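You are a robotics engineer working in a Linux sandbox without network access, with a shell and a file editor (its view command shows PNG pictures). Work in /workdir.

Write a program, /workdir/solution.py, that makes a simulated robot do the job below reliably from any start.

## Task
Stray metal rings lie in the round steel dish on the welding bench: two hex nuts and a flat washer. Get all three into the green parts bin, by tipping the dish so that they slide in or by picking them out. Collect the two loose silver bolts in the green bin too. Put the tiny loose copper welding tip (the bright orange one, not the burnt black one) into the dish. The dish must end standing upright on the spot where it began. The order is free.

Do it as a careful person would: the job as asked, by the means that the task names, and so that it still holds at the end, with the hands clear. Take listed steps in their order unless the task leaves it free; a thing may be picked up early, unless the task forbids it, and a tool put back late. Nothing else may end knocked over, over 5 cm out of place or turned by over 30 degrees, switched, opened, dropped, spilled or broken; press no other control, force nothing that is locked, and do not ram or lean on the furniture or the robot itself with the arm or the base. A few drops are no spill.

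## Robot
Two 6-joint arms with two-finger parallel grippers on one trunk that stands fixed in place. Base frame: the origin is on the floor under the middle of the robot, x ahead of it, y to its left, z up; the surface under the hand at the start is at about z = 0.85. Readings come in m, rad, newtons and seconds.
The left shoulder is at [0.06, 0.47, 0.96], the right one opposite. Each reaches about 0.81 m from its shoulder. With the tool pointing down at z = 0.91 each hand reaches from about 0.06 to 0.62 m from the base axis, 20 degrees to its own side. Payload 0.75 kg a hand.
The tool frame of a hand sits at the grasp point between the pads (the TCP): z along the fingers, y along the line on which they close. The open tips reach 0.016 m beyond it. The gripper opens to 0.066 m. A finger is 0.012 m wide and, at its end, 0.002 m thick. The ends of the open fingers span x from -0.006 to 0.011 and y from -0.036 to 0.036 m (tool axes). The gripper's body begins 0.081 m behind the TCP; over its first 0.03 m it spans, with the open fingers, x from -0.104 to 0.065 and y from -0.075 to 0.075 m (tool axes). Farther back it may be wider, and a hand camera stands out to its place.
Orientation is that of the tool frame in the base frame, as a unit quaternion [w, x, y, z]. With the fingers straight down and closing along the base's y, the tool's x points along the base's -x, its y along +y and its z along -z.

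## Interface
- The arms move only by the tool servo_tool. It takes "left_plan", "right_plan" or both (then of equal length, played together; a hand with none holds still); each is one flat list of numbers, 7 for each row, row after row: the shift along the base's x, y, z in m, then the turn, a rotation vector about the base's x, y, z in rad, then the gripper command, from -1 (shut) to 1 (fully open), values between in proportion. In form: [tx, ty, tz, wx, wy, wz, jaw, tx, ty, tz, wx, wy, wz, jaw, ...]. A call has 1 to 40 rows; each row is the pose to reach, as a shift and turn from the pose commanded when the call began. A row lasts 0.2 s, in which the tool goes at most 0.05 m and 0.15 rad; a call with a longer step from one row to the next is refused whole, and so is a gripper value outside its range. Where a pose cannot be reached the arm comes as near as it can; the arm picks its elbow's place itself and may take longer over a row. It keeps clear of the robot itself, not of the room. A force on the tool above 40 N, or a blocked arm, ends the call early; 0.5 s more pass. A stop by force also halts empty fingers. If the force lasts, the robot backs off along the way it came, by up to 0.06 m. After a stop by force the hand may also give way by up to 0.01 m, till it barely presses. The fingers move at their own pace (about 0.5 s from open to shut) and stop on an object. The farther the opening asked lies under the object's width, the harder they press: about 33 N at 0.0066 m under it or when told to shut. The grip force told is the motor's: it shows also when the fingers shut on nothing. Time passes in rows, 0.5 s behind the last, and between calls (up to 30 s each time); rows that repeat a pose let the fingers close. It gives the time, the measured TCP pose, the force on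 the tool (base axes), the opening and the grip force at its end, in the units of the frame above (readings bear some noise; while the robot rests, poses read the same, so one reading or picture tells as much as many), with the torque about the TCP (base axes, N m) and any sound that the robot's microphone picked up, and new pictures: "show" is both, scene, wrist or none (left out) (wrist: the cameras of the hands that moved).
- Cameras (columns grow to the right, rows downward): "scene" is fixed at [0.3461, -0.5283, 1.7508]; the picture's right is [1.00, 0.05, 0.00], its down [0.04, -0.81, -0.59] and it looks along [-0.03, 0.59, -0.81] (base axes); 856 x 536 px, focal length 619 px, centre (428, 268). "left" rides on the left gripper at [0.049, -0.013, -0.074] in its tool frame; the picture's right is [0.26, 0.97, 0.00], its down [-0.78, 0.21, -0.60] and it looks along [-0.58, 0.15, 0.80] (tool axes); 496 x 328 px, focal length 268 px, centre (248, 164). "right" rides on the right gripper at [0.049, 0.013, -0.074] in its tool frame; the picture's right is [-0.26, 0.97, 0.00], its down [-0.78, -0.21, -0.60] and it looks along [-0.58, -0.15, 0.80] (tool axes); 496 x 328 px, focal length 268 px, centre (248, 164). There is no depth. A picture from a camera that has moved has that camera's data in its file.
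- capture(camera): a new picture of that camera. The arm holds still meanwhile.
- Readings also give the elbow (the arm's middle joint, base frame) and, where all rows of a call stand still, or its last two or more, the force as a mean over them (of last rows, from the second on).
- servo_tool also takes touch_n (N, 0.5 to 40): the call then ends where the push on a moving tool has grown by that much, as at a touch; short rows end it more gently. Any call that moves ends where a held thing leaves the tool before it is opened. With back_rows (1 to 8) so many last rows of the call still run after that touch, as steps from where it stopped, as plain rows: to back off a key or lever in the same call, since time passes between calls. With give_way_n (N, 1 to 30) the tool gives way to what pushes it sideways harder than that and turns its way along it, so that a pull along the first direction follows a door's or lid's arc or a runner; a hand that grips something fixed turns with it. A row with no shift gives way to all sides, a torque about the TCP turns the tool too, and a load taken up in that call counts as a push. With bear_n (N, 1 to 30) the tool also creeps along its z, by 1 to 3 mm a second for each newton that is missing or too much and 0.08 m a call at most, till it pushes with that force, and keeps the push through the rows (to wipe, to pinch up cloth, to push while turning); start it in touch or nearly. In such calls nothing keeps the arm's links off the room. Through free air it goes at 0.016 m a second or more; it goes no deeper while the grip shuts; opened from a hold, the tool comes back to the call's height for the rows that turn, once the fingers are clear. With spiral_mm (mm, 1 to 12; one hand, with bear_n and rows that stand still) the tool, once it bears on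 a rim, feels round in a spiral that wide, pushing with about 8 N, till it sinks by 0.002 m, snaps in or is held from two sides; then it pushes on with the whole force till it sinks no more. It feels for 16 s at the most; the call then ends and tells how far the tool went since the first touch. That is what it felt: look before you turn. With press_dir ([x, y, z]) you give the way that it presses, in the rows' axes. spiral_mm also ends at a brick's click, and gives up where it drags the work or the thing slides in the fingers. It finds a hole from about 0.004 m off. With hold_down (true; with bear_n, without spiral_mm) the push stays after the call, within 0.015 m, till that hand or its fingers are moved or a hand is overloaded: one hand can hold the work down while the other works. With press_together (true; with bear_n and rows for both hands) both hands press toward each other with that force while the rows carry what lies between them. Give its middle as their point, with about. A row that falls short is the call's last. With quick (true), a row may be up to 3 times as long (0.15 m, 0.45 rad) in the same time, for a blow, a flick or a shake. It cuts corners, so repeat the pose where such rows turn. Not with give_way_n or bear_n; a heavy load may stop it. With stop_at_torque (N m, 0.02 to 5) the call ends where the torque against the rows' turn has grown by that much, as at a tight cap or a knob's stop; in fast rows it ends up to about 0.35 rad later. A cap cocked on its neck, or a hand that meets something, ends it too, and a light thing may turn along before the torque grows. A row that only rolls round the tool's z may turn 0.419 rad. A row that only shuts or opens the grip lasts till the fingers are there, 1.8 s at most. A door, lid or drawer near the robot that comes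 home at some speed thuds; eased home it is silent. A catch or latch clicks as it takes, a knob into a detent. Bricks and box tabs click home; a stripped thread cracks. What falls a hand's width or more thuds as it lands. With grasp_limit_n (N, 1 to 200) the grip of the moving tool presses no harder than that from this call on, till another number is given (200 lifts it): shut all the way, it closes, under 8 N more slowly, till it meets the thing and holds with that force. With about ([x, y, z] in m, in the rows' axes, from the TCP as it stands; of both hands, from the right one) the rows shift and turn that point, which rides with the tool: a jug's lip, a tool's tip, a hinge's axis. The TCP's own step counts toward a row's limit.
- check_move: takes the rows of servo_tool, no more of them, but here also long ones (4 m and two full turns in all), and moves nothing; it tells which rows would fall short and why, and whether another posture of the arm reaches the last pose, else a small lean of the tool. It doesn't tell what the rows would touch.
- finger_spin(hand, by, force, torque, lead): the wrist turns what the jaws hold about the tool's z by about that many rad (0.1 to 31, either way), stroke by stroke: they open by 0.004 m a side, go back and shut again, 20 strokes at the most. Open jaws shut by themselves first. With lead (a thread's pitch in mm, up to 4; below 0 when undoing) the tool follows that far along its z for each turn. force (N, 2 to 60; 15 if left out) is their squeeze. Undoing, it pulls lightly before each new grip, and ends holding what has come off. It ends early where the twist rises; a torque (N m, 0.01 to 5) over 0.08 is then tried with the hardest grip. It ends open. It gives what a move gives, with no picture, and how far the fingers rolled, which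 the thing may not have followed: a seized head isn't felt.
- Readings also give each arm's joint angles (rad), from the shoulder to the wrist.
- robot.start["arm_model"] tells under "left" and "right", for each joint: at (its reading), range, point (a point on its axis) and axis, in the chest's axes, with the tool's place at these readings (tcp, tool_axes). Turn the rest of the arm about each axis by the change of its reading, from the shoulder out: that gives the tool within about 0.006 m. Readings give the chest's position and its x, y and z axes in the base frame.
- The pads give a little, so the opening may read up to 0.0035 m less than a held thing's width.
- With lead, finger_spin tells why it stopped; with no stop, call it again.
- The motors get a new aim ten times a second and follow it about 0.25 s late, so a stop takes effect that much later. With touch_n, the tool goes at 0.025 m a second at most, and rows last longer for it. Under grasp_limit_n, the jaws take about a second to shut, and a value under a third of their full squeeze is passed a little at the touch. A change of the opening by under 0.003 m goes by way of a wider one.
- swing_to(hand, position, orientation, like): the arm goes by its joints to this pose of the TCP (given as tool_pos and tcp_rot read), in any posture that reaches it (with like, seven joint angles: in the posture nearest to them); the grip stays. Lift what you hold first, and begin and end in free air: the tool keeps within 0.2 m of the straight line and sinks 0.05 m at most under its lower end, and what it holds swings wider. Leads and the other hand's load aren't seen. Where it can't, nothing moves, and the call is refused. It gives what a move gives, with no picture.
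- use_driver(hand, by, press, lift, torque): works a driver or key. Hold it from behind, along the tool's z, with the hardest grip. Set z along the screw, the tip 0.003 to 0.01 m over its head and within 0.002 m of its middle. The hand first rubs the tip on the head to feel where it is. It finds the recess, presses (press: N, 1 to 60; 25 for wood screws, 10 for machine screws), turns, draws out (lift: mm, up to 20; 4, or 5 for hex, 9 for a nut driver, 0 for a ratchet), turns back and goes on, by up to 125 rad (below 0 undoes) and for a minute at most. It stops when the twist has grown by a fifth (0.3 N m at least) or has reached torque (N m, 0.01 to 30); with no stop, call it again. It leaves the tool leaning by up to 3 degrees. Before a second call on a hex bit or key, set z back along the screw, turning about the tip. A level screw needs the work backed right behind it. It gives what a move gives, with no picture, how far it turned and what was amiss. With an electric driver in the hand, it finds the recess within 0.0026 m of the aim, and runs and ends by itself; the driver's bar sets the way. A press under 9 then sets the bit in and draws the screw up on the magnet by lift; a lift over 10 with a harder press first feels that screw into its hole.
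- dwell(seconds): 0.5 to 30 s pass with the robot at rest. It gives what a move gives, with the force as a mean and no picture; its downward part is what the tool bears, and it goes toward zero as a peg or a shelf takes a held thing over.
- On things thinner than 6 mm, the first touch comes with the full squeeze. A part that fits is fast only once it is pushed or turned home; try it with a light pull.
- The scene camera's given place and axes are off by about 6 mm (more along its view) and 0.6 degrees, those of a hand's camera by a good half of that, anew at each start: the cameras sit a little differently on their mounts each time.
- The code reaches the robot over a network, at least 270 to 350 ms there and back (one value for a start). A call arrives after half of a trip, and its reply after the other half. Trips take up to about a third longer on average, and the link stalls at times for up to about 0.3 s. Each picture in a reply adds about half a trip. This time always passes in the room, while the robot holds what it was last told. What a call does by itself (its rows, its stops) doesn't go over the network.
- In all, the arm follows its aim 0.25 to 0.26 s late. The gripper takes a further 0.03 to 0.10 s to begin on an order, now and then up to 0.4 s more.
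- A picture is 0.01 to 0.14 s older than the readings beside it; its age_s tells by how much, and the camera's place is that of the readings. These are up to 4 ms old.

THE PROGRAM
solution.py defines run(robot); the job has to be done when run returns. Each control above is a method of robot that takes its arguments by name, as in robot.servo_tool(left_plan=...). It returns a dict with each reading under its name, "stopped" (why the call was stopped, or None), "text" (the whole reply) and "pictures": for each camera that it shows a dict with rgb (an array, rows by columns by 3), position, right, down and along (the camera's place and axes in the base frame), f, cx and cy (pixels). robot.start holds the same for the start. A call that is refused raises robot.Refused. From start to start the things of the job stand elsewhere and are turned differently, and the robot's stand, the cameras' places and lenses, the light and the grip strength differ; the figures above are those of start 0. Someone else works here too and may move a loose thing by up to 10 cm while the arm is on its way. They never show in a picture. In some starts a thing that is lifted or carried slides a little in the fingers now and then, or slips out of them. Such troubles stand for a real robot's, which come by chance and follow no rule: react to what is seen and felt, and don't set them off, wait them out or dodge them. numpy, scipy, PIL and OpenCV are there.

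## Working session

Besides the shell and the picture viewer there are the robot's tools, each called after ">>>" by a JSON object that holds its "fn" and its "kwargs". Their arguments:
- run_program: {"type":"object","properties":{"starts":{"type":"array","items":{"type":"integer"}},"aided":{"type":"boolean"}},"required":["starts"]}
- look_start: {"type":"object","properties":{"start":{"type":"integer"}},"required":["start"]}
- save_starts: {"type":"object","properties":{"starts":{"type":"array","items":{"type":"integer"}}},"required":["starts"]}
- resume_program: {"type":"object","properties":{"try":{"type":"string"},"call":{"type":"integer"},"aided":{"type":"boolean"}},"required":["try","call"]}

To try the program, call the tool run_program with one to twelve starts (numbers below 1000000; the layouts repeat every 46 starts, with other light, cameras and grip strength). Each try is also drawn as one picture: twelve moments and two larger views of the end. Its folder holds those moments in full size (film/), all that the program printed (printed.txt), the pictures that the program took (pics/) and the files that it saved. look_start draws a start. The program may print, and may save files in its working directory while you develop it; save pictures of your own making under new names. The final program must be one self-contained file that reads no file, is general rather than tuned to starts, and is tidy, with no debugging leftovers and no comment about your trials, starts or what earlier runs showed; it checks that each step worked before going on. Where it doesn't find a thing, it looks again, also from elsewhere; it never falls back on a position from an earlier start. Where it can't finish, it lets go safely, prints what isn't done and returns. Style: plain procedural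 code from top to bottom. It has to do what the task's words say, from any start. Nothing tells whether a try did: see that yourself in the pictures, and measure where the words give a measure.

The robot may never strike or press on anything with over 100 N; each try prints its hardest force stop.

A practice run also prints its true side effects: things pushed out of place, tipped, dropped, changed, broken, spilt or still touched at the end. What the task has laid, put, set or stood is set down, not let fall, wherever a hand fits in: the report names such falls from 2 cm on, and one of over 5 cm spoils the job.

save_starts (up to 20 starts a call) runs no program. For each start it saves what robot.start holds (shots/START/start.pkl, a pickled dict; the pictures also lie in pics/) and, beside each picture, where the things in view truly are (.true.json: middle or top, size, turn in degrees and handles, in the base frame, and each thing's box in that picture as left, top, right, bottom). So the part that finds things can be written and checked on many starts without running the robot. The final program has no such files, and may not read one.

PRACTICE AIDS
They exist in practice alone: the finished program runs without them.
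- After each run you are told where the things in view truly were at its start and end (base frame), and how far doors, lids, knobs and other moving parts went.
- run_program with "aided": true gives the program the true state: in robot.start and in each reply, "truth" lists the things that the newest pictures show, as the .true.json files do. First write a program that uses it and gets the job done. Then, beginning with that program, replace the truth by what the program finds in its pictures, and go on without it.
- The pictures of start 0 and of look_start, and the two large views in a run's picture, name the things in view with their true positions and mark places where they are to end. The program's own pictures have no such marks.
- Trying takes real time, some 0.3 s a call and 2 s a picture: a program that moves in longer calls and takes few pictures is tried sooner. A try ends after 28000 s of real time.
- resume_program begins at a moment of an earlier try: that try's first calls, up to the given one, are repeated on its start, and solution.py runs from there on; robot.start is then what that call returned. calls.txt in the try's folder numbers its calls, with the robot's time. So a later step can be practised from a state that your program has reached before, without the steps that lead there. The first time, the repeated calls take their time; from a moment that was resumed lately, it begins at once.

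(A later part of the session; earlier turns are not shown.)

```bash
cd /workdir && sed -n 940,1400p solution.py
```

```text
    turns = Rotation.from_matrix(axes[1:] @ axes[0].T).as_rotvec()
    effects = np.c_[positions[1:] - positions[0], 0.05 * turns].T / 0.001
    bias = (2 * arm.rising - 1) * [0, 0.08, 0.08, 0, 0, 0]
    step = lsq_linear(effects, np.r_[shift, 0, 0, 0], (bias - 0.08, bias + 0.08), method="bvls").x
    send(job, arm, [arm.aim + step] * 2)


def touch_down(job, arm, position, axes, depth, firmness):
    """Feel down to the pose, or up to that much deeper; keep that share of the push; return the height over it."""
    move(job, arm, line(arm, position + 0.031 * UP, position + 0.01 * UP, axes))
    miss, pressed, free_aim = tool_pose(job, arm)[0] - position, 0, arm.aim
    for _ in range(16):
        step, before = np.clip(miss[2] / 2, 0.002, 0.006), miss
        creep(job, arm, np.r_[-miss[:2] * (pressed == 0), -step])
        miss = tool_pose(job, arm)[0] - position
        shortfall = miss[2] - before[2] + step
        pressed, free_aim = (pressed + shortfall, free_aim) if shortfall > 0.4 * step else (0, arm.aim)
        enough = np.interp(job.reply[arm.name + "_wrist_force"][2], [4, 8, 12, 25], [0.009, 0.004, 0.0025, -0.006])
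        if miss[2] < -depth or pressed > max(enough + np.clip(2 * miss[2], 0, 0.007), 0.001):
            break
    send(job, arm, [free_aim + firmness * (arm.aim - free_aim)])
    return miss[2]


def bring_inward(job, arm):
    """Where there is room, carry the load in from the bench's edge, low over the bench, before it is raised."""
    (start, axes), heights, points = tool_pose(job, arm), height_map(job, [0.02]), hand_points(0.03, arm.load)
    lifted = start + 0.045 * UP
    for x in np.arange(job.edge + 0.11, start[0] + 0.02, -0.02):
        way = line(arm, lifted, np.r_[x, lifted[1:]], axes)
        if sinking(heights, arm, *forward(arm, way), points).max() < -0.01:
            move(job, arm, [*line(arm, start, lifted, axes), *way])
            break


def cross(job, arm, position, axes, gap):
    """Rise clear of everything, even if it has been shifted, cross to over the pose, and return the way down."""
    heights, points = height_map(job, [0.11]), hand_points(gap, arm.load)
    start, start_axes = tool_pose(job, arm)
    for top in BENCH + np.arange(0.06, 0.33, 0.015):
        up = line(arm, start, np.maximum(start, [-1, -1, top]), start_axes)
        down = line(arm, position, np.maximum(position, [-1, -1, top]), axes)[::-1]
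        across = forward(arm, np.linspace(up[-1], down[0], 60))
        if sinking(heights, arm, *across, points).max() < -0.018:
            break
    arm.parked = False
    if top > start[2]:
        move(job, arm, up)
    anchor(job, arm)
    arm.gap = gap
    move(job, arm, down[:1])
    return [*down[1:], inverse(arm, position, axes)] if top > position[2] else []


def make_way(job, arm=None):
    """Park every arm but this one."""
    for other in job.arms:
        if other is not arm and not other.parked:
            cross(job, other, other.shoulder + PARK, DOWN, other.gap)
            other.parked = True


def reach(job, arm, position, axes, gap):
    """Bring the hand to the pose from above."""
    make_way(job, arm)
    arm.tried.append(inverse(arm, position, axes))
    way_down = cross(job, arm, position, axes, gap)
    if way_down:
        check_bin(job)
        anchor(job, arm)
        move(job, arm, way_down)


def look(job, arm=None):
    """A new view from that hand, or from the scene camera."""
    if arm:
        send(job, arm, [arm.aim], show="wrist")
    else:
        job.reply = {**job.reply, **job.robot.capture(camera="scene")}
    return current_view(job, arm)


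def check_bin(job):
    """If the bin's outline is no longer where it was, find the bin anew and break off."""
    if job.bin is None:
        return
    view = look(job)
    misses = np.abs(sample(green_distance(view), project(view, from_bin(job.bin, bin_outline(view, job.bin)))))
    if (misses > 6).sum() > 8 + len(misses) / 4:
        found = find_bin(look_at(job))
        job.bin = job.bin if found is None else found
        raise Setback("the bin has been moved")


def look_at(job, spot=None, distance=NEAR, height=0.01, arms=None):
    """A new view of that spot from the hand that sees it best; with no spot, from the scene camera."""
    if spot is None:
        make_way(job)
        return look(job)
    heights, point = height_map(job), np.r_[spot, BENCH + height]
    plan = min((plan_view(heights, arm, point, distance) for arm in arms or job.arms), key=lambda each: each.cost)
    if plan.cost >= FAULT:
        raise Setback("no hand can look there")
    reach(job, plan.arm, *plan.pose, OPEN)
    return look(job, plan.arm)


# ---------------------------------------------------------------- keeping track of things

def same(thing, other):
    return thing.kind == other.kind and apart(thing, other) < 0.013


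def without(job, thing):
    return changed(job, things=[other for other in job.things if not same(other, thing)])


def at_goal(thing):
    return thing.place == KINDS[thing.kind].goal


def astray(things, kind):
    """Those things of that kind that are not at their goal, the surest first."""
    return sorted((thing for thing in things if thing.kind == kind and not at_goal(thing)),
                  key=lambda thing: -thing.score)


def notice(job, view):
    """Bring the places of dish, bin and loose things up to date, and return the things in view."""
    dish = find_dish(view)
    if dish is not None and (0 if view.arm else 0.02) < length(dish - job.dish) < 0.12:
        job.dish = dish
    pose = None if view.arm else find_bin(view)
    if pose is not None and length(pose[:2] - job.bin[:2]) > 0.01:
        job.bin = pose
    walls = height_map(changed(job, things=[]))
    seen = [thing for thing in find_things(job, view, walls)
            if thing.score > KINDS[thing.kind].sure or any(same(thing, old) for old in job.things)]

    def outdated(old):
        plain = length(middle_of(old) - view.origin) < 1.3 * NEAR and in_sight(view, walls, middle_of(old))
        return any(same(thing, old) for thing in seen) or (plain and not at_goal(old))

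    job.view, job.things = view, seen + [old for old in job.things if not outdated(old)]
    return seen


def survey(job, spot=None, distance=NEAR):
    """The things that a look at that spot shows; none if the look fails."""
    try:
        return notice(job, look_at(job, spot, distance))
    except Setback as setback:
        print("No view:", setback)
        return []


def find_vessel(job, finder, name):
    """Look from the scene camera, then from the hands, until the finder sees the bin or the dish."""
    for spot in (None, None, *SWEEP):
        with suppress(Setback):
            found = finder(look_at(job, spot, FAR, BIN_HEIGHT))
            if found is not None:
                return found
    raise Setback(f"the {name} is nowhere to be seen")


def calibrate(job, tolerance):
    """Find bin, dish and bench, and by the bin the errors of the scene camera and of all joint readings."""
    job.bin = find_vessel(job, find_bin, "green bin")
    job.dish = find_vessel(job, find_dish, "dish")
    views = [look_at(job, job.bin[:2], FAR, BIN_HEIGHT / 2, [arm]) for arm in job.arms for _ in range(4)]
    scene = look_at(job)
    check_bin(job)
    fits = [fit_calibration([scene, *views], job.bin + [0, 0, flip]) for flip in (0, np.pi)]
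    miss, values = min(fits, key=lambda fit: fit[0])
    if miss > tolerance:
        raise Setback("the views of the bin do not agree")
    job.bin, job.scene_error, job.arms[0].offset, job.arms[1].offset = np.split(values, [3, 9, 15])
    views = [located(scene, job.scene_error)] + [located(view, view.arm.offset) for view in views]
    job.edge, job.bin_home = find_bench_edge(views), job.bin[:2]
    for view in views:
        notice(job, view)
    survey(job, job.dish)
    began = find_dish(located(job.first_view, job.scene_error))
    job.dish_home = began if began is not None and 0.03 < length(began - job.dish) < 0.12 else job.dish


def gaps(job, focus):
    """Spot after spot on the bench, each where a thing lost near the focus may best have escaped the views so far."""
    survey(job)
    grid = np.array(list(product(job.edge + np.arange(0.02, FRONT, 0.025), np.arange(AREA[0, 1], FREE[1, 1], 0.025))))
    grid = grid[np.minimum(bin_distance(job, grid), length(grid - job.dish) - DISH_RIM[0]) > 0.02]
    cells = np.array([cell for cell in grid if arms_near(job, cell, 0.76)])
    doubt, distances = np.exp(-length(cells - focus) / 0.3), length(cells[:, None] - cells)
    while True:
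        walls = height_map(changed(job, things=[]))
        hidden = [not in_sight(job.view, walls, np.r_[cell, BENCH + 0.015]) for cell in cells]
        doubt[~((distances < 0.03) @ hidden)] *= 0.15
        best = (doubt * ((distances < 0.07) @ doubt)).argmax()
        doubt[distances[best] < 0.06] *= 0.4
        yield cells[best]


def hunt(job, kind, spots, distance):
    """Inspect what seems to be astray, and these spots while any is missing, until a hand sees one."""
    for _ in range(45):
        leads, missing = astray(job.things, kind), job.placed[kind] < KINDS[kind].count
        spot = leads[0].at if leads else next(spots, None) if missing else None
        if spot is None:
            break
        for thing in astray(survey(job, spot, NEAR if leads else distance), kind):
            if length(thing.at - spot) < 0.06:
                return thing
        if leads:
            job.things = without(job, leads[0]).things
    return None


def recount(job, kind):
    """Look into the goal for things of that kind that have got lost on the way there."""
    for _ in range(3):
        if job.placed[kind] < KINDS[kind].count and job.trails[kind]:
            seen = survey(job, job.dish if KINDS[kind].goal == "dish" else job.bin[:2])
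            count = sum(thing.kind == kind and at_goal(thing) and thing.score > KINDS[kind].sure for thing in seen)
            job.placed[kind] = max(job.placed[kind], count)


def locate(job, kind):
    """A fresh close measure of a thing of that kind that is not at its goal, or None."""
    likely = job.trails[kind][:3] + [job.dish] * 2 * (kind in RING_EDGES)
    unseen = gaps(job, likely[0] if likely else job.bin[:2])
    thing = hunt(job, kind, iter(likely), NEAR)
    if thing is None:
        job.missed = kind
        thing = hunt(job, kind, iter(likely), NEAR) or hunt(job, kind, islice(unseen, 5), 1.4 * NEAR)
    if thing is None:
        recount(job, kind)
    return thing or hunt(job, kind, islice(unseen, 32), 1.4 * NEAR)


# ---------------------------------------------------------------- the job

def take_aim(job, thing, view, floor_error=0.0):
    """Measure the thing anew in that view, with the floor that much higher, and tell whether it was seen."""
    known, seen = job.things, astray(notice(job, changed(view, origin=view.origin - floor_error * UP)), thing.kind)
    matches = [new for new in seen if apart(new, thing) < 0.02]
    if matches:
        thing.at, thing.seen_by = min(matches, key=lambda new: apart(new, thing)).at, view.arm
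    elif any(not any(same(new, old) for old in known) for new in seen):
        raise Setback(f"the {thing.kind} has been moved")
    return bool(matches)


def close_in(job, thing, grasp, found_twice):
    """Bring the open fingers near the thing, confirm its place, and tell whether the grasp still suits it."""
    arm, (position, axes) = grasp.arm, pinch_pose(thing, grasp.values, grasp.opening)
    reach(job, arm, position - STAND_OFF * axes[:, 2], axes, grasp.opening)
    for closer in (True, False):
        seen = take_aim(job, thing, look(job, arm))
        if pinch_cost(height_map(without(job, thing)), arm, thing, grasp.values[None], grasp.opening)[0] > FAULT + 0.5:
            return False
        if closer:
            position, _ = pinch_pose(thing, grasp.values, grasp.opening)
            move(job, arm, line(arm, tool_pose(job, arm)[0], position - STAND_OFF / 2 * axes[:, 2], axes))
    if not (seen or (found_twice and thing.seen_by is arm)):
        raise Setback(f"the {thing.kind} is not seen where it was")
    return True


def let_go(job, arm, play=RELEASE_PLAY):
    """Open the fingers by that much; if they catch in a ring's hole, draw them out of it and open again."""
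    arm.load, gap = None, finger_gap(job, arm) + max(play, RELEASE_PLAY)
    for _ in range(4):
        with suppress(Setback):
            grip(job, arm, gap)
            if finger_gap(job, arm) > RELEASE_PLAY - 0.001:
                break
            grip(job, arm, 0)
            position, axes = tool_pose(job, arm)
            move(job, arm, line(arm, position, position + 0.01 * UP, axes))


def pick(job, thing, grasp):
    """Set the fingers down, once more if the thing is not seen between them, and pinch it."""
    arm, approach_view = grasp.arm, job.view
    position, axes = pinch_pose(thing, grasp.values, grasp.opening)
    for _ in range(3):
        height = touch_down(job, arm, position, axes, 0.012, FIRMNESS[thing.kind])
        if height > 0.008:
            raise Setback(f"the fingers do not get down to the {thing.kind}")
        floor_error = min(height, 0) + 0.001
        if not take_aim(job, thing, look(job, arm), floor_error):
            take_aim(job, thing, approach_view, floor_error)
        position, _ = pinch_pose(thing, grasp.values, grasp.opening)
        aside = (position - tool_pose(job, arm)[0]) @ np.cross(axes[:, 1], UP)
        if abs(aside) < 0.12 * max(KINDS[thing.kind].long, 0.025):
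            break
    for _ in range(3):
        with suppress(Setback):
            grip(job, arm, 0)
            break
    thinnest = min(KINDS[thing.kind].wide, KINDS[thing.kind].high)
    if not (holding(job, arm) and thinnest - 0.004 < finger_gap(job, arm) < grasp.span + 0.003):
        let_go(job, arm, grasp.opening - finger_gap(job, arm))
        raise Setback(f"the fingers missed the {thing.kind}")
    arm.load = grasp


def put(job, arm, release):
    """Carry the load to the release and let it go there."""
    if release.cost >= FAULT:
        raise Setback(f"this hand finds no room to set the {arm.load.kind} down")
    bring_inward(job, arm)
    reach(job, arm, release.position + 0.03 * UP, release.axes, 0)
    if touch_down(job, arm, release.position, release.axes, 0, 0) > 0.012:
        raise Setback(f"the {arm.load.kind} cannot be set down in the {release.place}")
    thing = laid(arm.load, release)
    job.things.append(thing)
    job.placed[thing.kind] += at_goal(thing)
    job.relays = 0 if at_goal(thing) else job.relays + 1
    let_go(job, arm)


def tow(job, vessel, contact, distance):
    """Slide the dish or the bin that far, if a hand can."""
    plan = min((plan_tow(job, arm, vessel, contact, distance) for arm in job.arms), key=lambda each: each.cost)
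    if plan.cost < FAULT:
        with suppress(Setback):
            reach(job, plan.arm, plan.ends[0], plan.axes, 0)
            move(job, plan.arm, line(plan.arm, *plan.ends, plan.axes))


def slide_bin(job, way):
    """Slide the bin by that part of the way which runs along one of its sides and keeps it off the dish."""
    contacts = BIN_CONTACTS @ turn("z", job.bin[2]).T
    normals = contacts[:, :2] / length(contacts[:, None, :2])
    for wall in np.argsort(-normals @ way)[:2]:
        distance = normals[wall] @ way
        if bin_distance(job, job.dish - distance * normals[wall]) > DISH_RIM[0]:
            job.bin_slid = True
            tow(job, "bin", contacts[wall], distance)
            survey(job)
            break


def transfer(job, thing):
    """Take the thing to its goal, or a stage toward it; leave a trail where it may have got lost."""
    trails = job.trails[thing.kind]
    found_twice = any(length(thing.at - earlier) < 0.008 for earlier in trails)
    trails.insert(0, thing.at)
    try:
        for _ in range(3):
            grasp, release = plan_transfer(without(job, thing), thing)
            if grasp is None:
                if found_twice and not job.bin_slid and bin_distance(job, thing.at) < 0.15:
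                    slide_bin(job, BIN_ASIDE * (job.bin[:2] - thing.at) / length(job.bin[:2] - thing.at))
                raise Setback(f"no hand can take the {thing.kind} from where it lies")
            if close_in(job, thing, grasp, found_twice):
                break
        else:
            raise Setback(f"no grasp suits the {thing.kind}")
        pick(job, thing, grasp)
    finally:
        job.things = without(job, thing).things
    for place in (None, KINDS[thing.kind].goal, "bench", "bench"):
        try:
            put(job, grasp.arm, plan_release(job, height_map(job), grasp, place) if place else release)
            trails.pop(0)
            return
        except Setback as setback:
            print("Carrying was broken off:", setback)
            if not holding(job, grasp.arm):
                break
    trails[0] = tool_pose(job, grasp.arm)[0][:2]
    let_go(job, grasp.arm)


def clear(job, kind):
    """Bring all things of that kind to their goal; tell whether any was tackled."""
    tackled, placed, job.missed = False, None, None
    for _ in range(10):
        if placed != job.placed[kind]:
            placed = job.placed[kind]
            for arm in job.arms:
                arm.tried.clear()
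        thing = locate(job, kind)
        if thing is None:
            break
        tackled = True
        try:
            transfer(job, thing)
            survey(job)
        except Setback as setback:
            print("Trying again:", setback)
    return tackled


def restore_bin(job):
    """Slide the bin back to where it began."""
    for _ in range(4):
        if length(job.bin_home - job.bin[:2]) > 0.015:
            slide_bin(job, job.bin_home - job.bin[:2])
    if length(job.bin_home - job.bin[:2]) > BIN_ASIDE:
        print("Not done: the bin no longer stands where it began.")


def restore_dish(job):
    """If the dish has been shifted, slide it back to where it began."""
    for _ in range(3):
        way = job.dish_home - job.dish
        if length(way) < DISH_PLAY or bin_distance(job, job.dish_home) < DISH_RIM[0]:
            break
        tow(job, "dish", np.r_[DISH_FLOOR[0] * way / length(way), (DISH_FLOOR[1] + DISH_RIM[1]) / 2], length(way))
        survey(job, job.dish_home)
    if length(job.dish - job.dish_home) > DISH_PLAY:
        print("Not done: the dish no longer stands where it began.")


def work(job):
    """Calibrate, clear everything, look into bin and dish, and go round again while anything is astray."""
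    for tolerance in (1.3, 1.7, 2.5):
        with suppress(Setback):
            calibrate(job, tolerance)
            break
    else:
        raise Setback("the bin and the dish could not be measured")
    for _ in range(3):
        if not any([clear(job, kind) for kind in KINDS]):
            break
        survey(job, job.bin[:2])
        job.placed["tip"], job.trails["tip"] = 0, job.trails["tip"] + [job.dish]
        recount(job, "tip")
    if job.bin_slid:
        restore_bin(job)
    restore_dish(job)
    make_way(job)


def run(robot):
    """Do the job, park the hands, and print whatever is not done."""
    start = robot.start
    job = Record(robot=robot, reply=start, arms=[make_arm(start, name) for name in ("left", "right")],
                 gains={name: white_balance(picture) for name, picture in start["pictures"].items()},
                 scene_error=np.zeros(6), edge=None, dish=None, dish_home=None, bin=None, bin_home=None, bin_slid=False,
                 things=[], missed=None, relays=0, placed=dict.fromkeys(KINDS, 0), trails={kind: [] for kind in KINDS})
    job.view = job.first_view = current_view(job, None)
    for arm in job.arms:
        arm.mount = fit_mount(arm, start)
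    try:
        work(job)
    except Setback as setback:
        print("Stopped:", setback)
        with suppress(Setback):
            make_way(job)
    for kind, size in KINDS.items():
        left_out = max(size.count - job.placed[kind], len(astray(job.things, kind)))
        if left_out:
            print(f"Not done: {left_out} {kind} not known to be in the {size.goal}.")
```

>>> {"fn": "run_program", "kwargs": {"starts": [161,162,163,164,165,166,167,168,169,170,171,172], "aided": false}}

```text
start 161: the program ran to its end; ended at 682 s after 317 calls; force stops 0; side effects: none; picture: runs/030_start161/film.png
truly, at the start (base frame, m): washer middle [0.37, -0.226, 0.865], turned -90.0 degrees; parts bin middle [0.364, -0.056, 0.912], turned -80.0 degrees; nut middle [0.394, -0.266, 0.868], turned -90.0 degrees; nut middle [0.346, -0.266, 0.868], turned -90.0 degrees; bolt middle [0.328, 0.079, 0.859], turned -23.0 degrees; bolt middle [0.379, 0.178, 0.859], turned -64.0 degrees; new contact tip middle [0.615, -0.176, 0.853], turned 85.0 degrees; steel parts dish middle [0.37, -0.246, 0.871], turned -90.0 degrees
truly, at the end (base frame, m): washer middle [0.361, -0.037, 0.855], turned 100.0 degrees; parts bin middle [0.364, -0.056, 0.912], turned -80.0 degrees; nut middle [0.334, -0.039, 0.858], turned 53.0 degrees; nut middle [0.369, -0.075, 0.858], turned 163.0 degrees; bolt middle [0.337, -0.073, 0.867], turned -86.0 degrees; bolt middle [0.358, -0.051, 0.868], turned -84.0 degrees; new contact tip middle [0.371, -0.249, 0.867], turned 44.0 degrees; steel parts dish middle [0.371, -0.245, 0.871], turned -89.0 degrees; vice handle middle [0.217, 0.88, 0.928], turned to 0.0 degrees (shut 0.0, open 8640.0)
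truly, parts that move: vice handle turns from 0 (shut) to 8640 (open) degrees: 0 at the start, 0 to 0 on the way, 0 at the end; torch trigger slides from 0 (shut) to 4 (open) mm: -0 at the start, -0 to -0 on the way, -0 at the end

start 162: the program ran to its end; ended at 997 s after 431 calls; force stops 0; side effects: none; picture: runs/030_start162/film.png
truly, at the start (base frame, m): washer middle [0.413, -0.18, 0.865], turned -90.0 degrees; parts bin middle [0.39, 0.074, 0.912], turned 75.0 degrees; nut middle [0.437, -0.22, 0.868], turned -90.0 degrees; nut middle [0.389, -0.22, 0.868], turned -90.0 degrees; bolt middle [0.454, 0.234, 0.859], turned 85.0 degrees; bolt middle [0.609, 0.247, 0.859], turned -86.0 degrees; new contact tip middle [0.616, -0.089, 0.853], turned -9.0 degrees; steel parts dish middle [0.413, -0.2, 0.871], turned -90.0 degrees
truly, at the end (base frame, m): washer middle [0.382, 0.088, 0.855], turned -101.0 degrees; parts bin middle [0.39, 0.074, 0.912], turned 75.0 degrees; nut middle [0.377, 0.088, 0.861], turned -146.0 degrees; nut middle [0.39, 0.098, 0.863], turned -96.0 degrees; bolt middle [0.413, 0.051, 0.863], turned -102.0 degrees; bolt middle [0.379, 0.058, 0.862], turned -136.0 degrees; new contact tip middle [0.421, -0.197, 0.867], turned -4.0 degrees; steel parts dish middle [0.416, -0.2, 0.871], turned -92.0 degrees
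truly, parts that move: torch trigger slides from 0 (shut) to 4 (open) mm: -0 at the start, -0 to -0 on the way, -0 at the end
Trying again: the nut is not seen where it was
Trying again: the bolt is not seen where it was

start 163: the program ran to its end; ended at 923 s after 445 calls; force stops 1, the hardest at 40 N; side effects: none; picture: runs/030_start163/film.png
truly, at the start (base frame, m): washer middle [0.42, -0.16, 0.865], turned -90.0 degrees; parts bin middle [0.507, 0.057, 0.912], turned -116.0 degrees; nut middle [0.444, -0.2, 0.868], turned -90.0 degrees; nut middle [0.396, -0.2, 0.868], turned -90.0 degrees; bolt middle [0.417, 0.352, 0.859], turned -56.0 degrees; bolt middle [0.352, 0.242, 0.859], turned 160.0 degrees; new contact tip middle [0.604, -0.188, 0.853], turned -172.0 degrees; steel parts dish middle [0.42, -0.18, 0.871], turned -90.0 degrees
truly, at the end (base frame, m): washer middle [0.476, 0.09, 0.855], turned -37.0 degrees; parts bin middle [0.507, 0.057, 0.912], turned -116.0 degrees; nut middle [0.478, 0.038, 0.858], turned -177.0 degrees; nut middle [0.468, 0.059, 0.858], turned -122.0 degrees; bolt middle [0.447, 0.077, 0.863], turned 59.0 degrees; bolt middle [0.518, 0.064, 0.859], turned -119.0 degrees; new contact tip middle [0.418, -0.17, 0.867], turned 146.0 degrees; steel parts dish middle [0.421, -0.18, 0.871], turned -90.0 degrees
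truly, parts that move: vice handle turns from 0 (shut) to 8640 (open) degrees: 0 at the start, 0 to 0 on the way, 0 at the end; torch trigger slides from 0 (shut) to 4 (open) mm: -0 at the start, -0 to -0 on the way, -0 at the end
Carrying was broken off: stopped in row 10 (left hand): the held thing left the tool; the commanded pose is now the measured one

start 164: the program ran to its end; ended at 890 s after 407 calls; force stops 0; side effects: none; picture: runs/030_start164/film.png
truly, at the start (base frame, m): washer middle [0.422, -0.18, 0.865], turned -90.0 degrees; parts bin middle [0.518, 0.081, 0.912], turned -142.0 degrees; nut middle [0.446, -0.22, 0.868], turned -90.0 degrees; nut middle [0.398, -0.22, 0.868], turned -90.0 degrees; bolt middle [0.254, 0.258, 0.859], turned 5.0 degrees; bolt middle [0.408, 0.292, 0.859], turned -7.0 degrees; new contact tip middle [0.539, -0.128, 0.853], turned -124.0 degrees; steel parts dish middle [0.422, -0.2, 0.871], turned -90.0 degrees
truly, at the end (base frame, m): washer middle [0.487, 0.097, 0.855], turned -115.0 degrees; parts bin middle [0.518, 0.081, 0.912], turned -142.0 degrees; nut middle [0.53, 0.115, 0.858], turned 39.0 degrees; nut middle [0.509, 0.119, 0.858], turned 41.0 degrees; bolt middle [0.49, 0.134, 0.863], turned -140.0 degrees; bolt middle [0.506, 0.071, 0.861], turned 39.0 degrees; new contact tip middle [0.423, -0.203, 0.867], turned -84.0 degrees; steel parts dish middle [0.422, -0.2, 0.871], turned -90.0 degrees; vice handle middle [0.217, 0.83, 0.928], turned to 0.0 degrees (shut 0.0, open 8640.0); vice jaw middle [0.391, 0.83, 0.912], slid to 0.0 (shut 0.0, open 0.096)
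truly, parts that move: vice handle turns from 0 (shut) to 8640 (open) degrees: 0 at the start, 0 to 0 on the way, 0 at the end; vice jaw slides from 0 (shut) to 96 (open) mm: 0 at the start, 0 to 0 on the way, 0 at the end; torch trigger slides from 0 (shut) to 4 (open) mm: -0 at the start, -0 to -0 on the way, -0 at the end

start 165: the program ran to its end; ended at 638 s after 303 calls; force stops 0; side effects: none; picture: runs/030_start165/film.png
truly, at the start (base frame, m): washer middle [0.37, -0.212, 0.865], turned -90.0 degrees; parts bin middle [0.43, -0.02, 0.912], turned 65.0 degrees; nut middle [0.394, -0.252, 0.868], turned -90.0 degrees; nut middle [0.346, -0.252, 0.868], turned -90.0 degrees; bolt middle [0.263, 0.21, 0.859], turned -29.0 degrees; bolt middle [0.457, 0.327, 0.859], turned 114.0 degrees; new contact tip middle [0.589, -0.23, 0.853], turned 164.0 degrees; steel parts dish middle [0.37, -0.232, 0.871], turned -90.0 degrees
truly, at the end (base frame, m): washer middle [0.439, 0.014, 0.855], turned -156.0 degrees; parts bin middle [0.426, -0.018, 0.912], turned 65.0 degrees; nut middle [0.48, 0.002, 0.858], turned -174.0 degrees; nut middle [0.437, 0.012, 0.861], turned 99.0 degrees; bolt middle [0.43, -0.029, 0.863], turned 67.0 degrees; bolt middle [0.457, -0.048, 0.863], turned -113.0 degrees; new contact tip middle [0.375, -0.228, 0.867], turned -18.0 degrees; steel parts dish middle [0.373, -0.228, 0.871], turned -91.0 degrees; vice handle middle [0.217, 0.88, 0.928], turned to 0.0 degrees (shut 0.0, open 8640.0)
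truly, parts that move: vice handle turns from 0 (shut) to 8640 (open) degrees: 0 at the start, 0 to 0 on the way, 0 at the end; torch trigger slides from 0 (shut) to 4 (open) mm: -0 at the start, -0 to -0 on the way, -0 at the end

start 166: the program ran to its end; ended at 650 s after 303 calls; force stops 0; side effects: none; picture: runs/030_start166/film.png
truly, at the start (base frame, m): washer middle [0.37, -0.324, 0.865], turned -90.0 degrees; parts bin middle [0.414, -0.107, 0.912], turned -155.0 degrees; nut middle [0.394, -0.364, 0.868], turned -90.0 degrees; nut middle [0.346, -0.364, 0.868], turned -90.0 degrees; bolt middle [0.33, 0.202, 0.859], turned 169.0 degrees; bolt middle [0.414, 0.117, 0.859], turned -84.0 degrees; new contact tip middle [0.585, -0.291, 0.853], turned 36.0 degrees; steel parts dish middle [0.37, -0.344, 0.871], turned -90.0 degrees; vice jaw middle [0.392, 0.83, 0.912], slid to 0.0 (shut 0.0, open 0.096)
truly, at the end (base frame, m): washer middle [0.423, -0.077, 0.855], turned 38.0 degrees; parts bin middle [0.413, -0.105, 0.912], turned -155.0 degrees; nut middle [0.402, -0.041, 0.858], turned 152.0 degrees; nut middle [0.435, -0.092, 0.859], turned 85.0 degrees; bolt middle [0.375, -0.071, 0.863], turned -157.0 degrees; bolt middle [0.399, -0.099, 0.862], turned 28.0 degrees; new contact tip middle [0.373, -0.352, 0.867], turned 131.0 degrees; steel parts dish middle [0.375, -0.345, 0.871], turned -91.0 degrees
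truly, parts that move: vice jaw slides from 0 (shut) to 96 (open) mm: 0 at the start, 0 to 0 on the way, 0 at the end; torch trigger slides from 0 (shut) to 4 (open) mm: -0 at the start, -0 to -0 on the way, -0 at the end

start 167: the program ran to its end; ended at 774 s after 375 calls; force stops 0; side effects: none; picture: runs/030_start167/film.png
truly, at the start (base frame, m): washer middle [0.404, -0.18, 0.865], turned -90.0 degrees; parts bin middle [0.469, 0.035, 0.912], turned 106.0 degrees; nut middle [0.428, -0.22, 0.868], turned -90.0 degrees; nut middle [0.38, -0.22, 0.868], turned -90.0 degrees; bolt middle [0.295, 0.172, 0.859], turned -68.0 degrees; bolt middle [0.365, 0.268, 0.859], turned -66.0 degrees; new contact tip middle [0.606, -0.237, 0.853], turned -25.0 degrees; steel parts dish middle [0.404, -0.2, 0.871], turned -90.0 degrees
truly, at the end (base frame, m): washer middle [0.511, 0.026, 0.855], turned 16.0 degrees; parts bin middle [0.469, 0.035, 0.912], turned 106.0 degrees; nut middle [0.491, 0.086, 0.858], turned 111.0 degrees; nut middle [0.501, 0.102, 0.862], turned -42.0 degrees; bolt middle [0.46, 0.042, 0.862], turned -75.0 degrees; bolt middle [0.491, 0.044, 0.862], turned -75.0 degrees; new contact tip middle [0.41, -0.194, 0.867], turned -6.0 degrees; steel parts dish middle [0.405, -0.199, 0.871], turned -90.0 degrees
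truly, parts that move: vice jaw slides from 0 (shut) to 96 (open) mm: 0 at the start, 0 to 0 on the way, 0 at the end; torch trigger slides from 0 (shut) to 4 (open) mm: -0 at the start, -0 to -0 on the way, -0 at the end
Trying again: the nut has been moved
Trying again: the fingers missed the tip

start 168: the program ran to its end; ended at 812 s after 386 calls; force stops 0; side effects: none; picture: runs/030_start168/film.png
truly, at the start (base frame, m): washer middle [0.37, -0.049, 0.865], turned -90.0 degrees; parts bin middle [0.399, 0.236, 0.912], turned 132.0 degrees; nut middle [0.394, -0.089, 0.868], turned -90.0 degrees; nut middle [0.346, -0.089, 0.868], turned -90.0 degrees; bolt middle [0.294, 0.454, 0.859], turned -35.0 degrees; bolt middle [0.453, 0.492, 0.859], turned 12.0 degrees; new contact tip middle [0.523, -0.024, 0.853], turned -78.0 degrees; steel parts dish middle [0.37, -0.069, 0.871], turned -90.0 degrees
truly, at the end (base frame, m): washer middle [0.424, 0.237, 0.855], turned 118.0 degrees; parts bin middle [0.399, 0.236, 0.912], turned 132.0 degrees; nut middle [0.424, 0.245, 0.861], turned 162.0 degrees; nut middle [0.422, 0.2, 0.858], turned -73.0 degrees; bolt middle [0.456, 0.259, 0.863], turned -44.0 degrees; bolt middle [0.426, 0.224, 0.863], turned -41.0 degrees; new contact tip middle [0.371, -0.07, 0.867], turned -56.0 degrees; steel parts dish middle [0.371, -0.069, 0.871], turned -90.0 degrees; vice handle middle [0.217, 0.88, 0.928], turned to 0.0 degrees (shut 0.0, open 8640.0)
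truly, parts that move: vice handle turns from 0 (shut) to 8640 (open) degrees: 0 at the start, 0 to 0 on the way, 0 at the end; vice jaw slides from 0 (shut) to 96 (open) mm: 0 at the start, 0 to 0 on the way, 0 at the end; turntable speed dial turns from 0 (shut) to 180 (open) degrees: 90 at the start, 90 to 90 on the way, 90 at the end; turntable switch turns from 0 (shut) to 90 (open) degrees: -0 at the start, -0 to -0 on the way, -0 at the end
Trying again: the nut is not seen where it was
Carrying was broken off: stopped in row 9 (left hand): the held thing left the tool; the commanded pose is now the measured one

start 169: the program ran to its end; ended at 918 s after 424 calls; force stops 0; side effects: none; picture: runs/030_start169/film.png
truly, at the start (base frame, m): washer middle [0.471, -0.23, 0.865], turned -90.0 degrees; parts bin middle [0.491, -0.05, 0.912], turned -90.0 degrees; nut middle [0.495, -0.27, 0.868], turned -90.0 degrees; nut middle [0.447, -0.27, 0.868], turned -90.0 degrees; bolt middle [0.504, 0.288, 0.859], turned 48.0 degrees; bolt middle [0.532, 0.074, 0.859], turned 153.0 degrees; new contact tip middle [0.709, -0.318, 0.853], turned 175.0 degrees; steel parts dish middle [0.471, -0.25, 0.871], turned -90.0 degrees; vice handle middle [0.267, 0.78, 0.928], turned to 0.0 degrees (shut 0.0, open 8640.0); vice jaw middle [0.442, 0.78, 0.912], slid to 0.0 (shut 0.0, open 0.096)
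truly, at the end (base frame, m): parts bin middle [0.491, -0.05, 0.912], turned -90.0 degrees; bolt middle [0.433, -0.049, 0.867], turned -84.0 degrees; bolt middle [0.451, -0.055, 0.863], turned -87.0 degrees; new contact tip middle [0.477, -0.255, 0.867], turned 143.0 degrees; steel parts dish middle [0.473, -0.252, 0.871], turned -92.0 degrees
truly, parts that move: vice handle turns from 0 (shut) to 8640 (open) degrees: 0 at the start, 0 to 0 on the way, 0 at the end; vice jaw slides from 0 (shut) to 96 (open) mm: 0 at the start, 0 to 0 on the way, 0 at the end; torch trigger slides from 0 (shut) to 4 (open) mm: -0 at the start, -0 to -0 on the way, -0 at the end
Carrying was broken off: stopped in row 10 (right hand): the held thing left the tool; the commanded pose is now the measured one
Trying again: the bolt is not seen where it was
Trying again: the bolt is not seen where it was

start 170: the program ran to its end; ended at 629 s after 303 calls; force stops 0; side effects: none; picture: runs/030_start170/film.png
truly, at the start (base frame, m): washer middle [0.37, -0.15, 0.865], turned -90.0 degrees; parts bin middle [0.377, 0.084, 0.912], turned 31.0 degrees; nut middle [0.394, -0.19, 0.868], turned -90.0 degrees; nut middle [0.346, -0.19, 0.868], turned -90.0 degrees; bolt middle [0.357, 0.34, 0.859], turned 158.0 degrees; bolt middle [0.419, 0.418, 0.859], turned -56.0 degrees; new contact tip middle [0.504, -0.146, 0.853], turned 162.0 degrees; steel parts dish middle [0.37, -0.17, 0.871], turned -90.0 degrees
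truly, at the end (base frame, m): washer middle [0.412, 0.032, 0.855], turned -55.0 degrees; parts bin middle [0.377, 0.084, 0.912], turned 31.0 degrees; nut middle [0.416, 0.034, 0.861], turned -26.0 degrees; nut middle [0.418, 0.037, 0.869], turned -85.0 degrees; bolt middle [0.4, 0.078, 0.863], turned -148.0 degrees; bolt middle [0.378, 0.115, 0.861], turned -145.0 degrees; new contact tip middle [0.374, -0.173, 0.867], turned -49.0 degrees; steel parts dish middle [0.37, -0.17, 0.871], turned -90.0 degrees; vice handle middle [0.217, 0.78, 0.928], turned to 0.0 degrees (shut 0.0, open 8640.0); vice jaw middle [0.391, 0.78, 0.912], slid to 0.0 (shut 0.0, open 0.096)
truly, parts that move: vice handle turns from 0 (shut) to 8640 (open) degrees: 0 at the start, 0 to 0 on the way, 0 at the end; vice jaw slides from 0 (shut) to 96 (open) mm: 0 at the start, 0 to 0 on the way, 0 at the end

start 171: the program ran to its end; ended at 772 s after 355 calls; force stops 0; side effects: none; picture: runs/030_start171/film.png
truly, at the start (base frame, m): washer middle [0.307, -0.13, 0.865], turned -90.0 degrees; parts bin middle [0.38, 0.059, 0.912], turned 101.0 degrees; nut middle [0.331, -0.17, 0.868], turned -90.0 degrees; nut middle [0.283, -0.17, 0.868], turned -90.0 degrees; bolt middle [0.343, 0.194, 0.859], turned 174.0 degrees; bolt middle [0.451, 0.365, 0.859], turned -45.0 degrees; new contact tip middle [0.537, -0.158, 0.853], turned 99.0 degrees; steel parts dish middle [0.307, -0.15, 0.871], turned -90.0 degrees
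truly, at the end (base frame, m): washer middle [0.382, 0.103, 0.855], turned 89.0 degrees; parts bin middle [0.38, 0.059, 0.912], turned 101.0 degrees; nut middle [0.377, 0.103, 0.861], turned 116.0 degrees; nut middle [0.416, 0.118, 0.858], turned 161.0 degrees; bolt middle [0.444, 0.043, 0.863], turned 99.0 degrees; bolt middle [0.382, 0.044, 0.863], turned 100.0 degrees; new contact tip middle [0.31, -0.147, 0.867], turned 131.0 degrees; steel parts dish middle [0.309, -0.149, 0.871], turned -92.0 degrees; vice handle middle [0.217, 0.88, 0.928], turned to 0.0 degrees (shut 0.0, open 8640.0)
truly, parts that move: vice handle turns from 0 (shut) to 8640 (open) degrees: 0 at the start, 0 to 0 on the way, 0 at the end; torch trigger slides from 0 (shut) to 4 (open) mm: -0 at the start, -0 to -0 on the way, -0 at the end
Trying again: the nut is not seen where it was
Trying again: the bolt is not seen where it was

start 172: the program ran to its end; ended at 690 s after 312 calls; force stops 0; side effects: none; picture: runs/030_start172/film.png
truly, at the start (base frame, m): washer middle [0.37, -0.169, 0.865], turned -90.0 degrees; parts bin middle [0.408, 0.005, 0.912], turned -79.0 degrees; nut middle [0.394, -0.209, 0.868], turned -90.0 degrees; nut middle [0.346, -0.209, 0.868], turned -90.0 degrees; bolt middle [0.379, 0.218, 0.859], turned -116.0 degrees; bolt middle [0.383, 0.374, 0.859], turned -166.0 degrees; new contact tip middle [0.555, -0.14, 0.853], turned 108.0 degrees; steel parts dish middle [0.37, -0.189, 0.871], turned -90.0 degrees
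truly, at the end (base frame, m): parts bin middle [0.408, 0.005, 0.912], turned -79.0 degrees; bolt middle [0.343, -0.022, 0.863], turned 98.0 degrees; new contact tip middle [0.378, -0.19, 0.867], turned 112.0 degrees; steel parts dish middle [0.374, -0.189, 0.871], turned -91.0 degrees; vice handle middle [0.217, 0.88, 0.928], turned to 0.0 degrees (shut 0.0, open 8640.0)
truly, parts that move: vice handle turns from 0 (shut) to 8640 (open) degrees: 0 at the start, 0 to 0 on the way, 0 at the end; torch trigger slides from 0 (shut) to 4 (open) mm: -0 at the start, -0 to -0 on the way, -0 at the end
```

```bash
cd /workdir; for r in 169 172; do ls runs/030_start$r/pics | grep png | tail -8; echo; done; cat tmp/mont.py; ls runs/030_start169
```

```text
413_right.png
425_right.png
430_scene.png
443_scene.png
446_scene.png
449_right.png
454_scene.png
457_right.png

304_right.png
313_right.png
318_scene.png
330_scene.png
333_scene.png
336_right.png
341_scene.png
344_right.png

import sys
from PIL import Image, ImageDraw
def mont(files,out,cols=3,scale=1.0):
    ims=[Image.open(f).convert('RGB') if isinstance(f,str) else Image.fromarray(f) for f in files]
    w=int(max(i.width for i in ims)*scale);h=int(max(i.height for i in ims)*scale)
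    M=Image.new('RGB',(w*cols,h*((len(ims)+cols-1)//cols)))
    for k,i in enumerate(ims):
        i=i.resize((int(i.width*scale),int(i.height*scale)),Image.LANCZOS)
        if isinstance(files[k],str): ImageDraw.Draw(i).text((2,2),'/'.join(files[k].split('/')[-3::2]),fill=(255,255,0))
        M.paste(i,((k%cols)*w,(k//cols)*h))
    M.save(out)
if __name__=='__main__':
    mont(sys.argv[3:],'/workdir/tmp/v.png',int(sys.argv[1]),float(sys.argv[2]))
calls.txt
film
film.png
pics
printed.txt
solution.py
```

```bash
cd /workdir && python tmp/mont.py 2 1.8 runs/030_start169/pics/449_right.png runs/030_start172/pics/336_right.png
```

```text
(no output)
```

View /workdir/tmp/v.png

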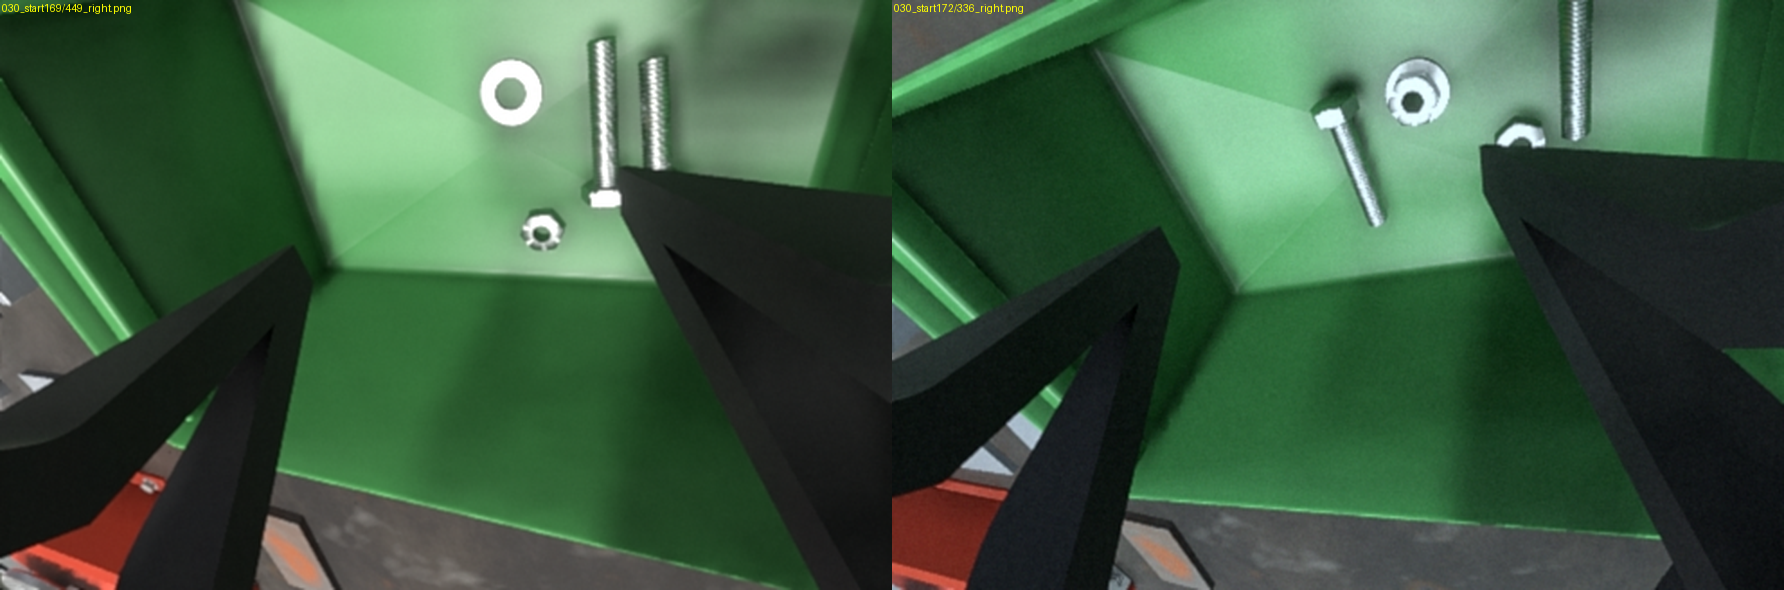

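```bash
cd /workdir && ls runs/030_start169/pics | grep png | grep -v scene | tr '\n' ' '; ls runs/030_start169/film
```

```text
000_left.png 000_right.png 012_left.png 016_left.png 020_left.png 026_right.png 034_left.png 039_left.png 045_left.png 050_left.png 058_right.png 065_right.png 069_right.png 074_right.png 088_right.png 097_right.png 105_right.png 107_right.png 118_right.png 134_right.png 142_right.png 144_right.png 155_right.png 176_right.png 184_right.png 186_right.png 197_right.png 219_right.png 227_right.png 229_right.png 239_right.png 260_left.png 264_left.png 266_left.png 275_left.png 303_left.png 310_left.png 312_left.png 320_left.png 327_left.png 335_left.png 343_right.png 352_left.png 354_left.png 362_left.png 369_left.png 371_left.png 383_left.png 404_right.png 411_right.png 413_right.png 425_right.png 449_right.png 457_right.png 00_0s.png
01_36s.png
02_121s.png
03_191s.png
04_267s.png
05_358s.png
06_467s.png
07_548s.png
08_624s.png
09_723s.png
10_881s.png
11_918s.png
```

View /workdir/runs/030_start169/film.png

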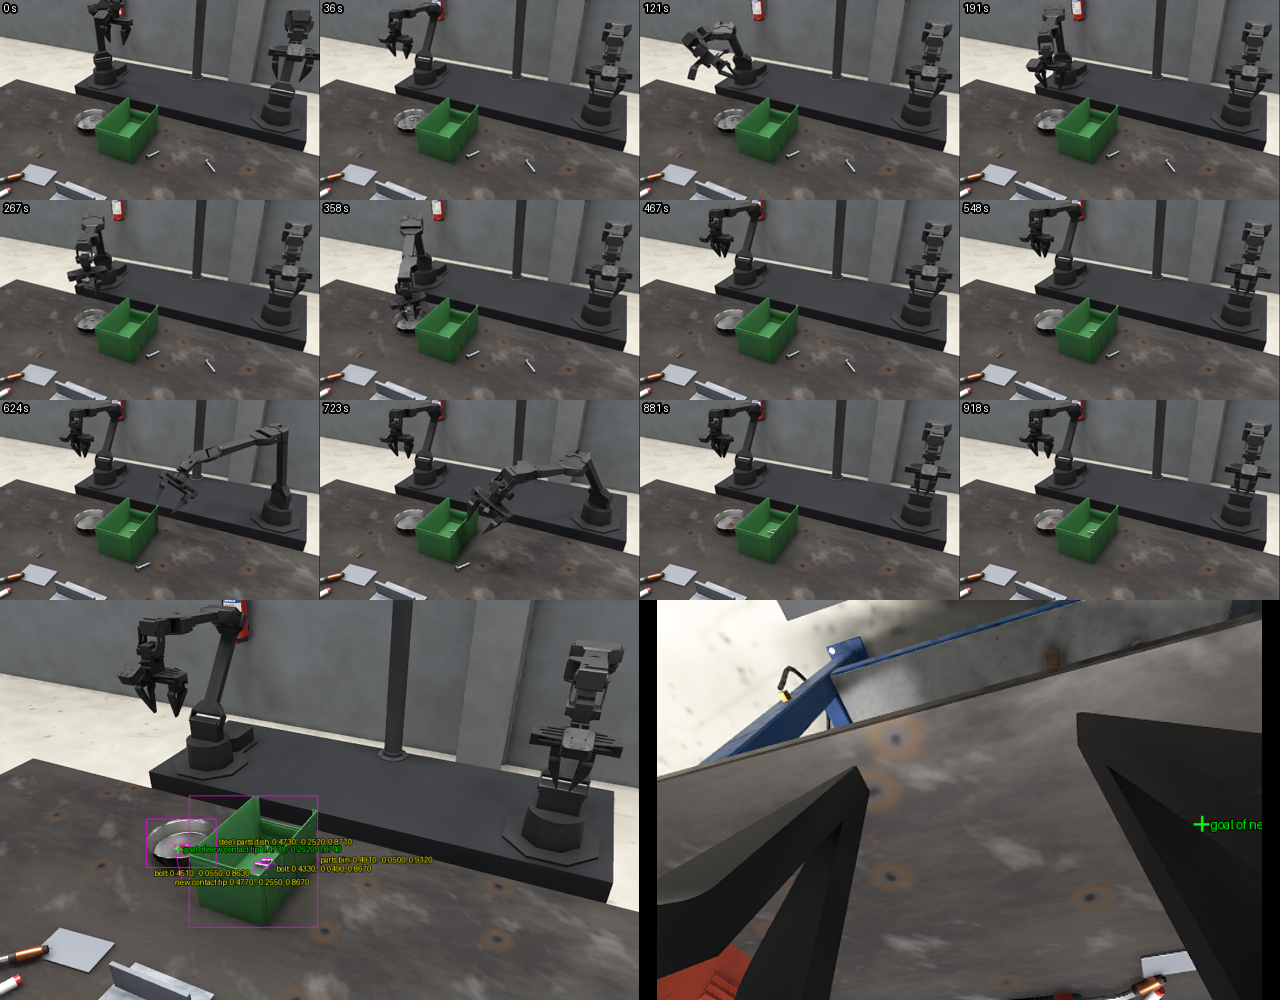

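```bash
cd /workdir && p=runs/030_start169/pics; python tmp/mont.py 3 1.1 $p/303_left.png $p/327_left.png $p/335_left.png $p/343_right.png $p/404_right.png $p/457_right.png; grep -n "stopped\|left the tool" runs/030_start169/calls.txt | cut -c1-200 | head
```

```text
(no output)
```

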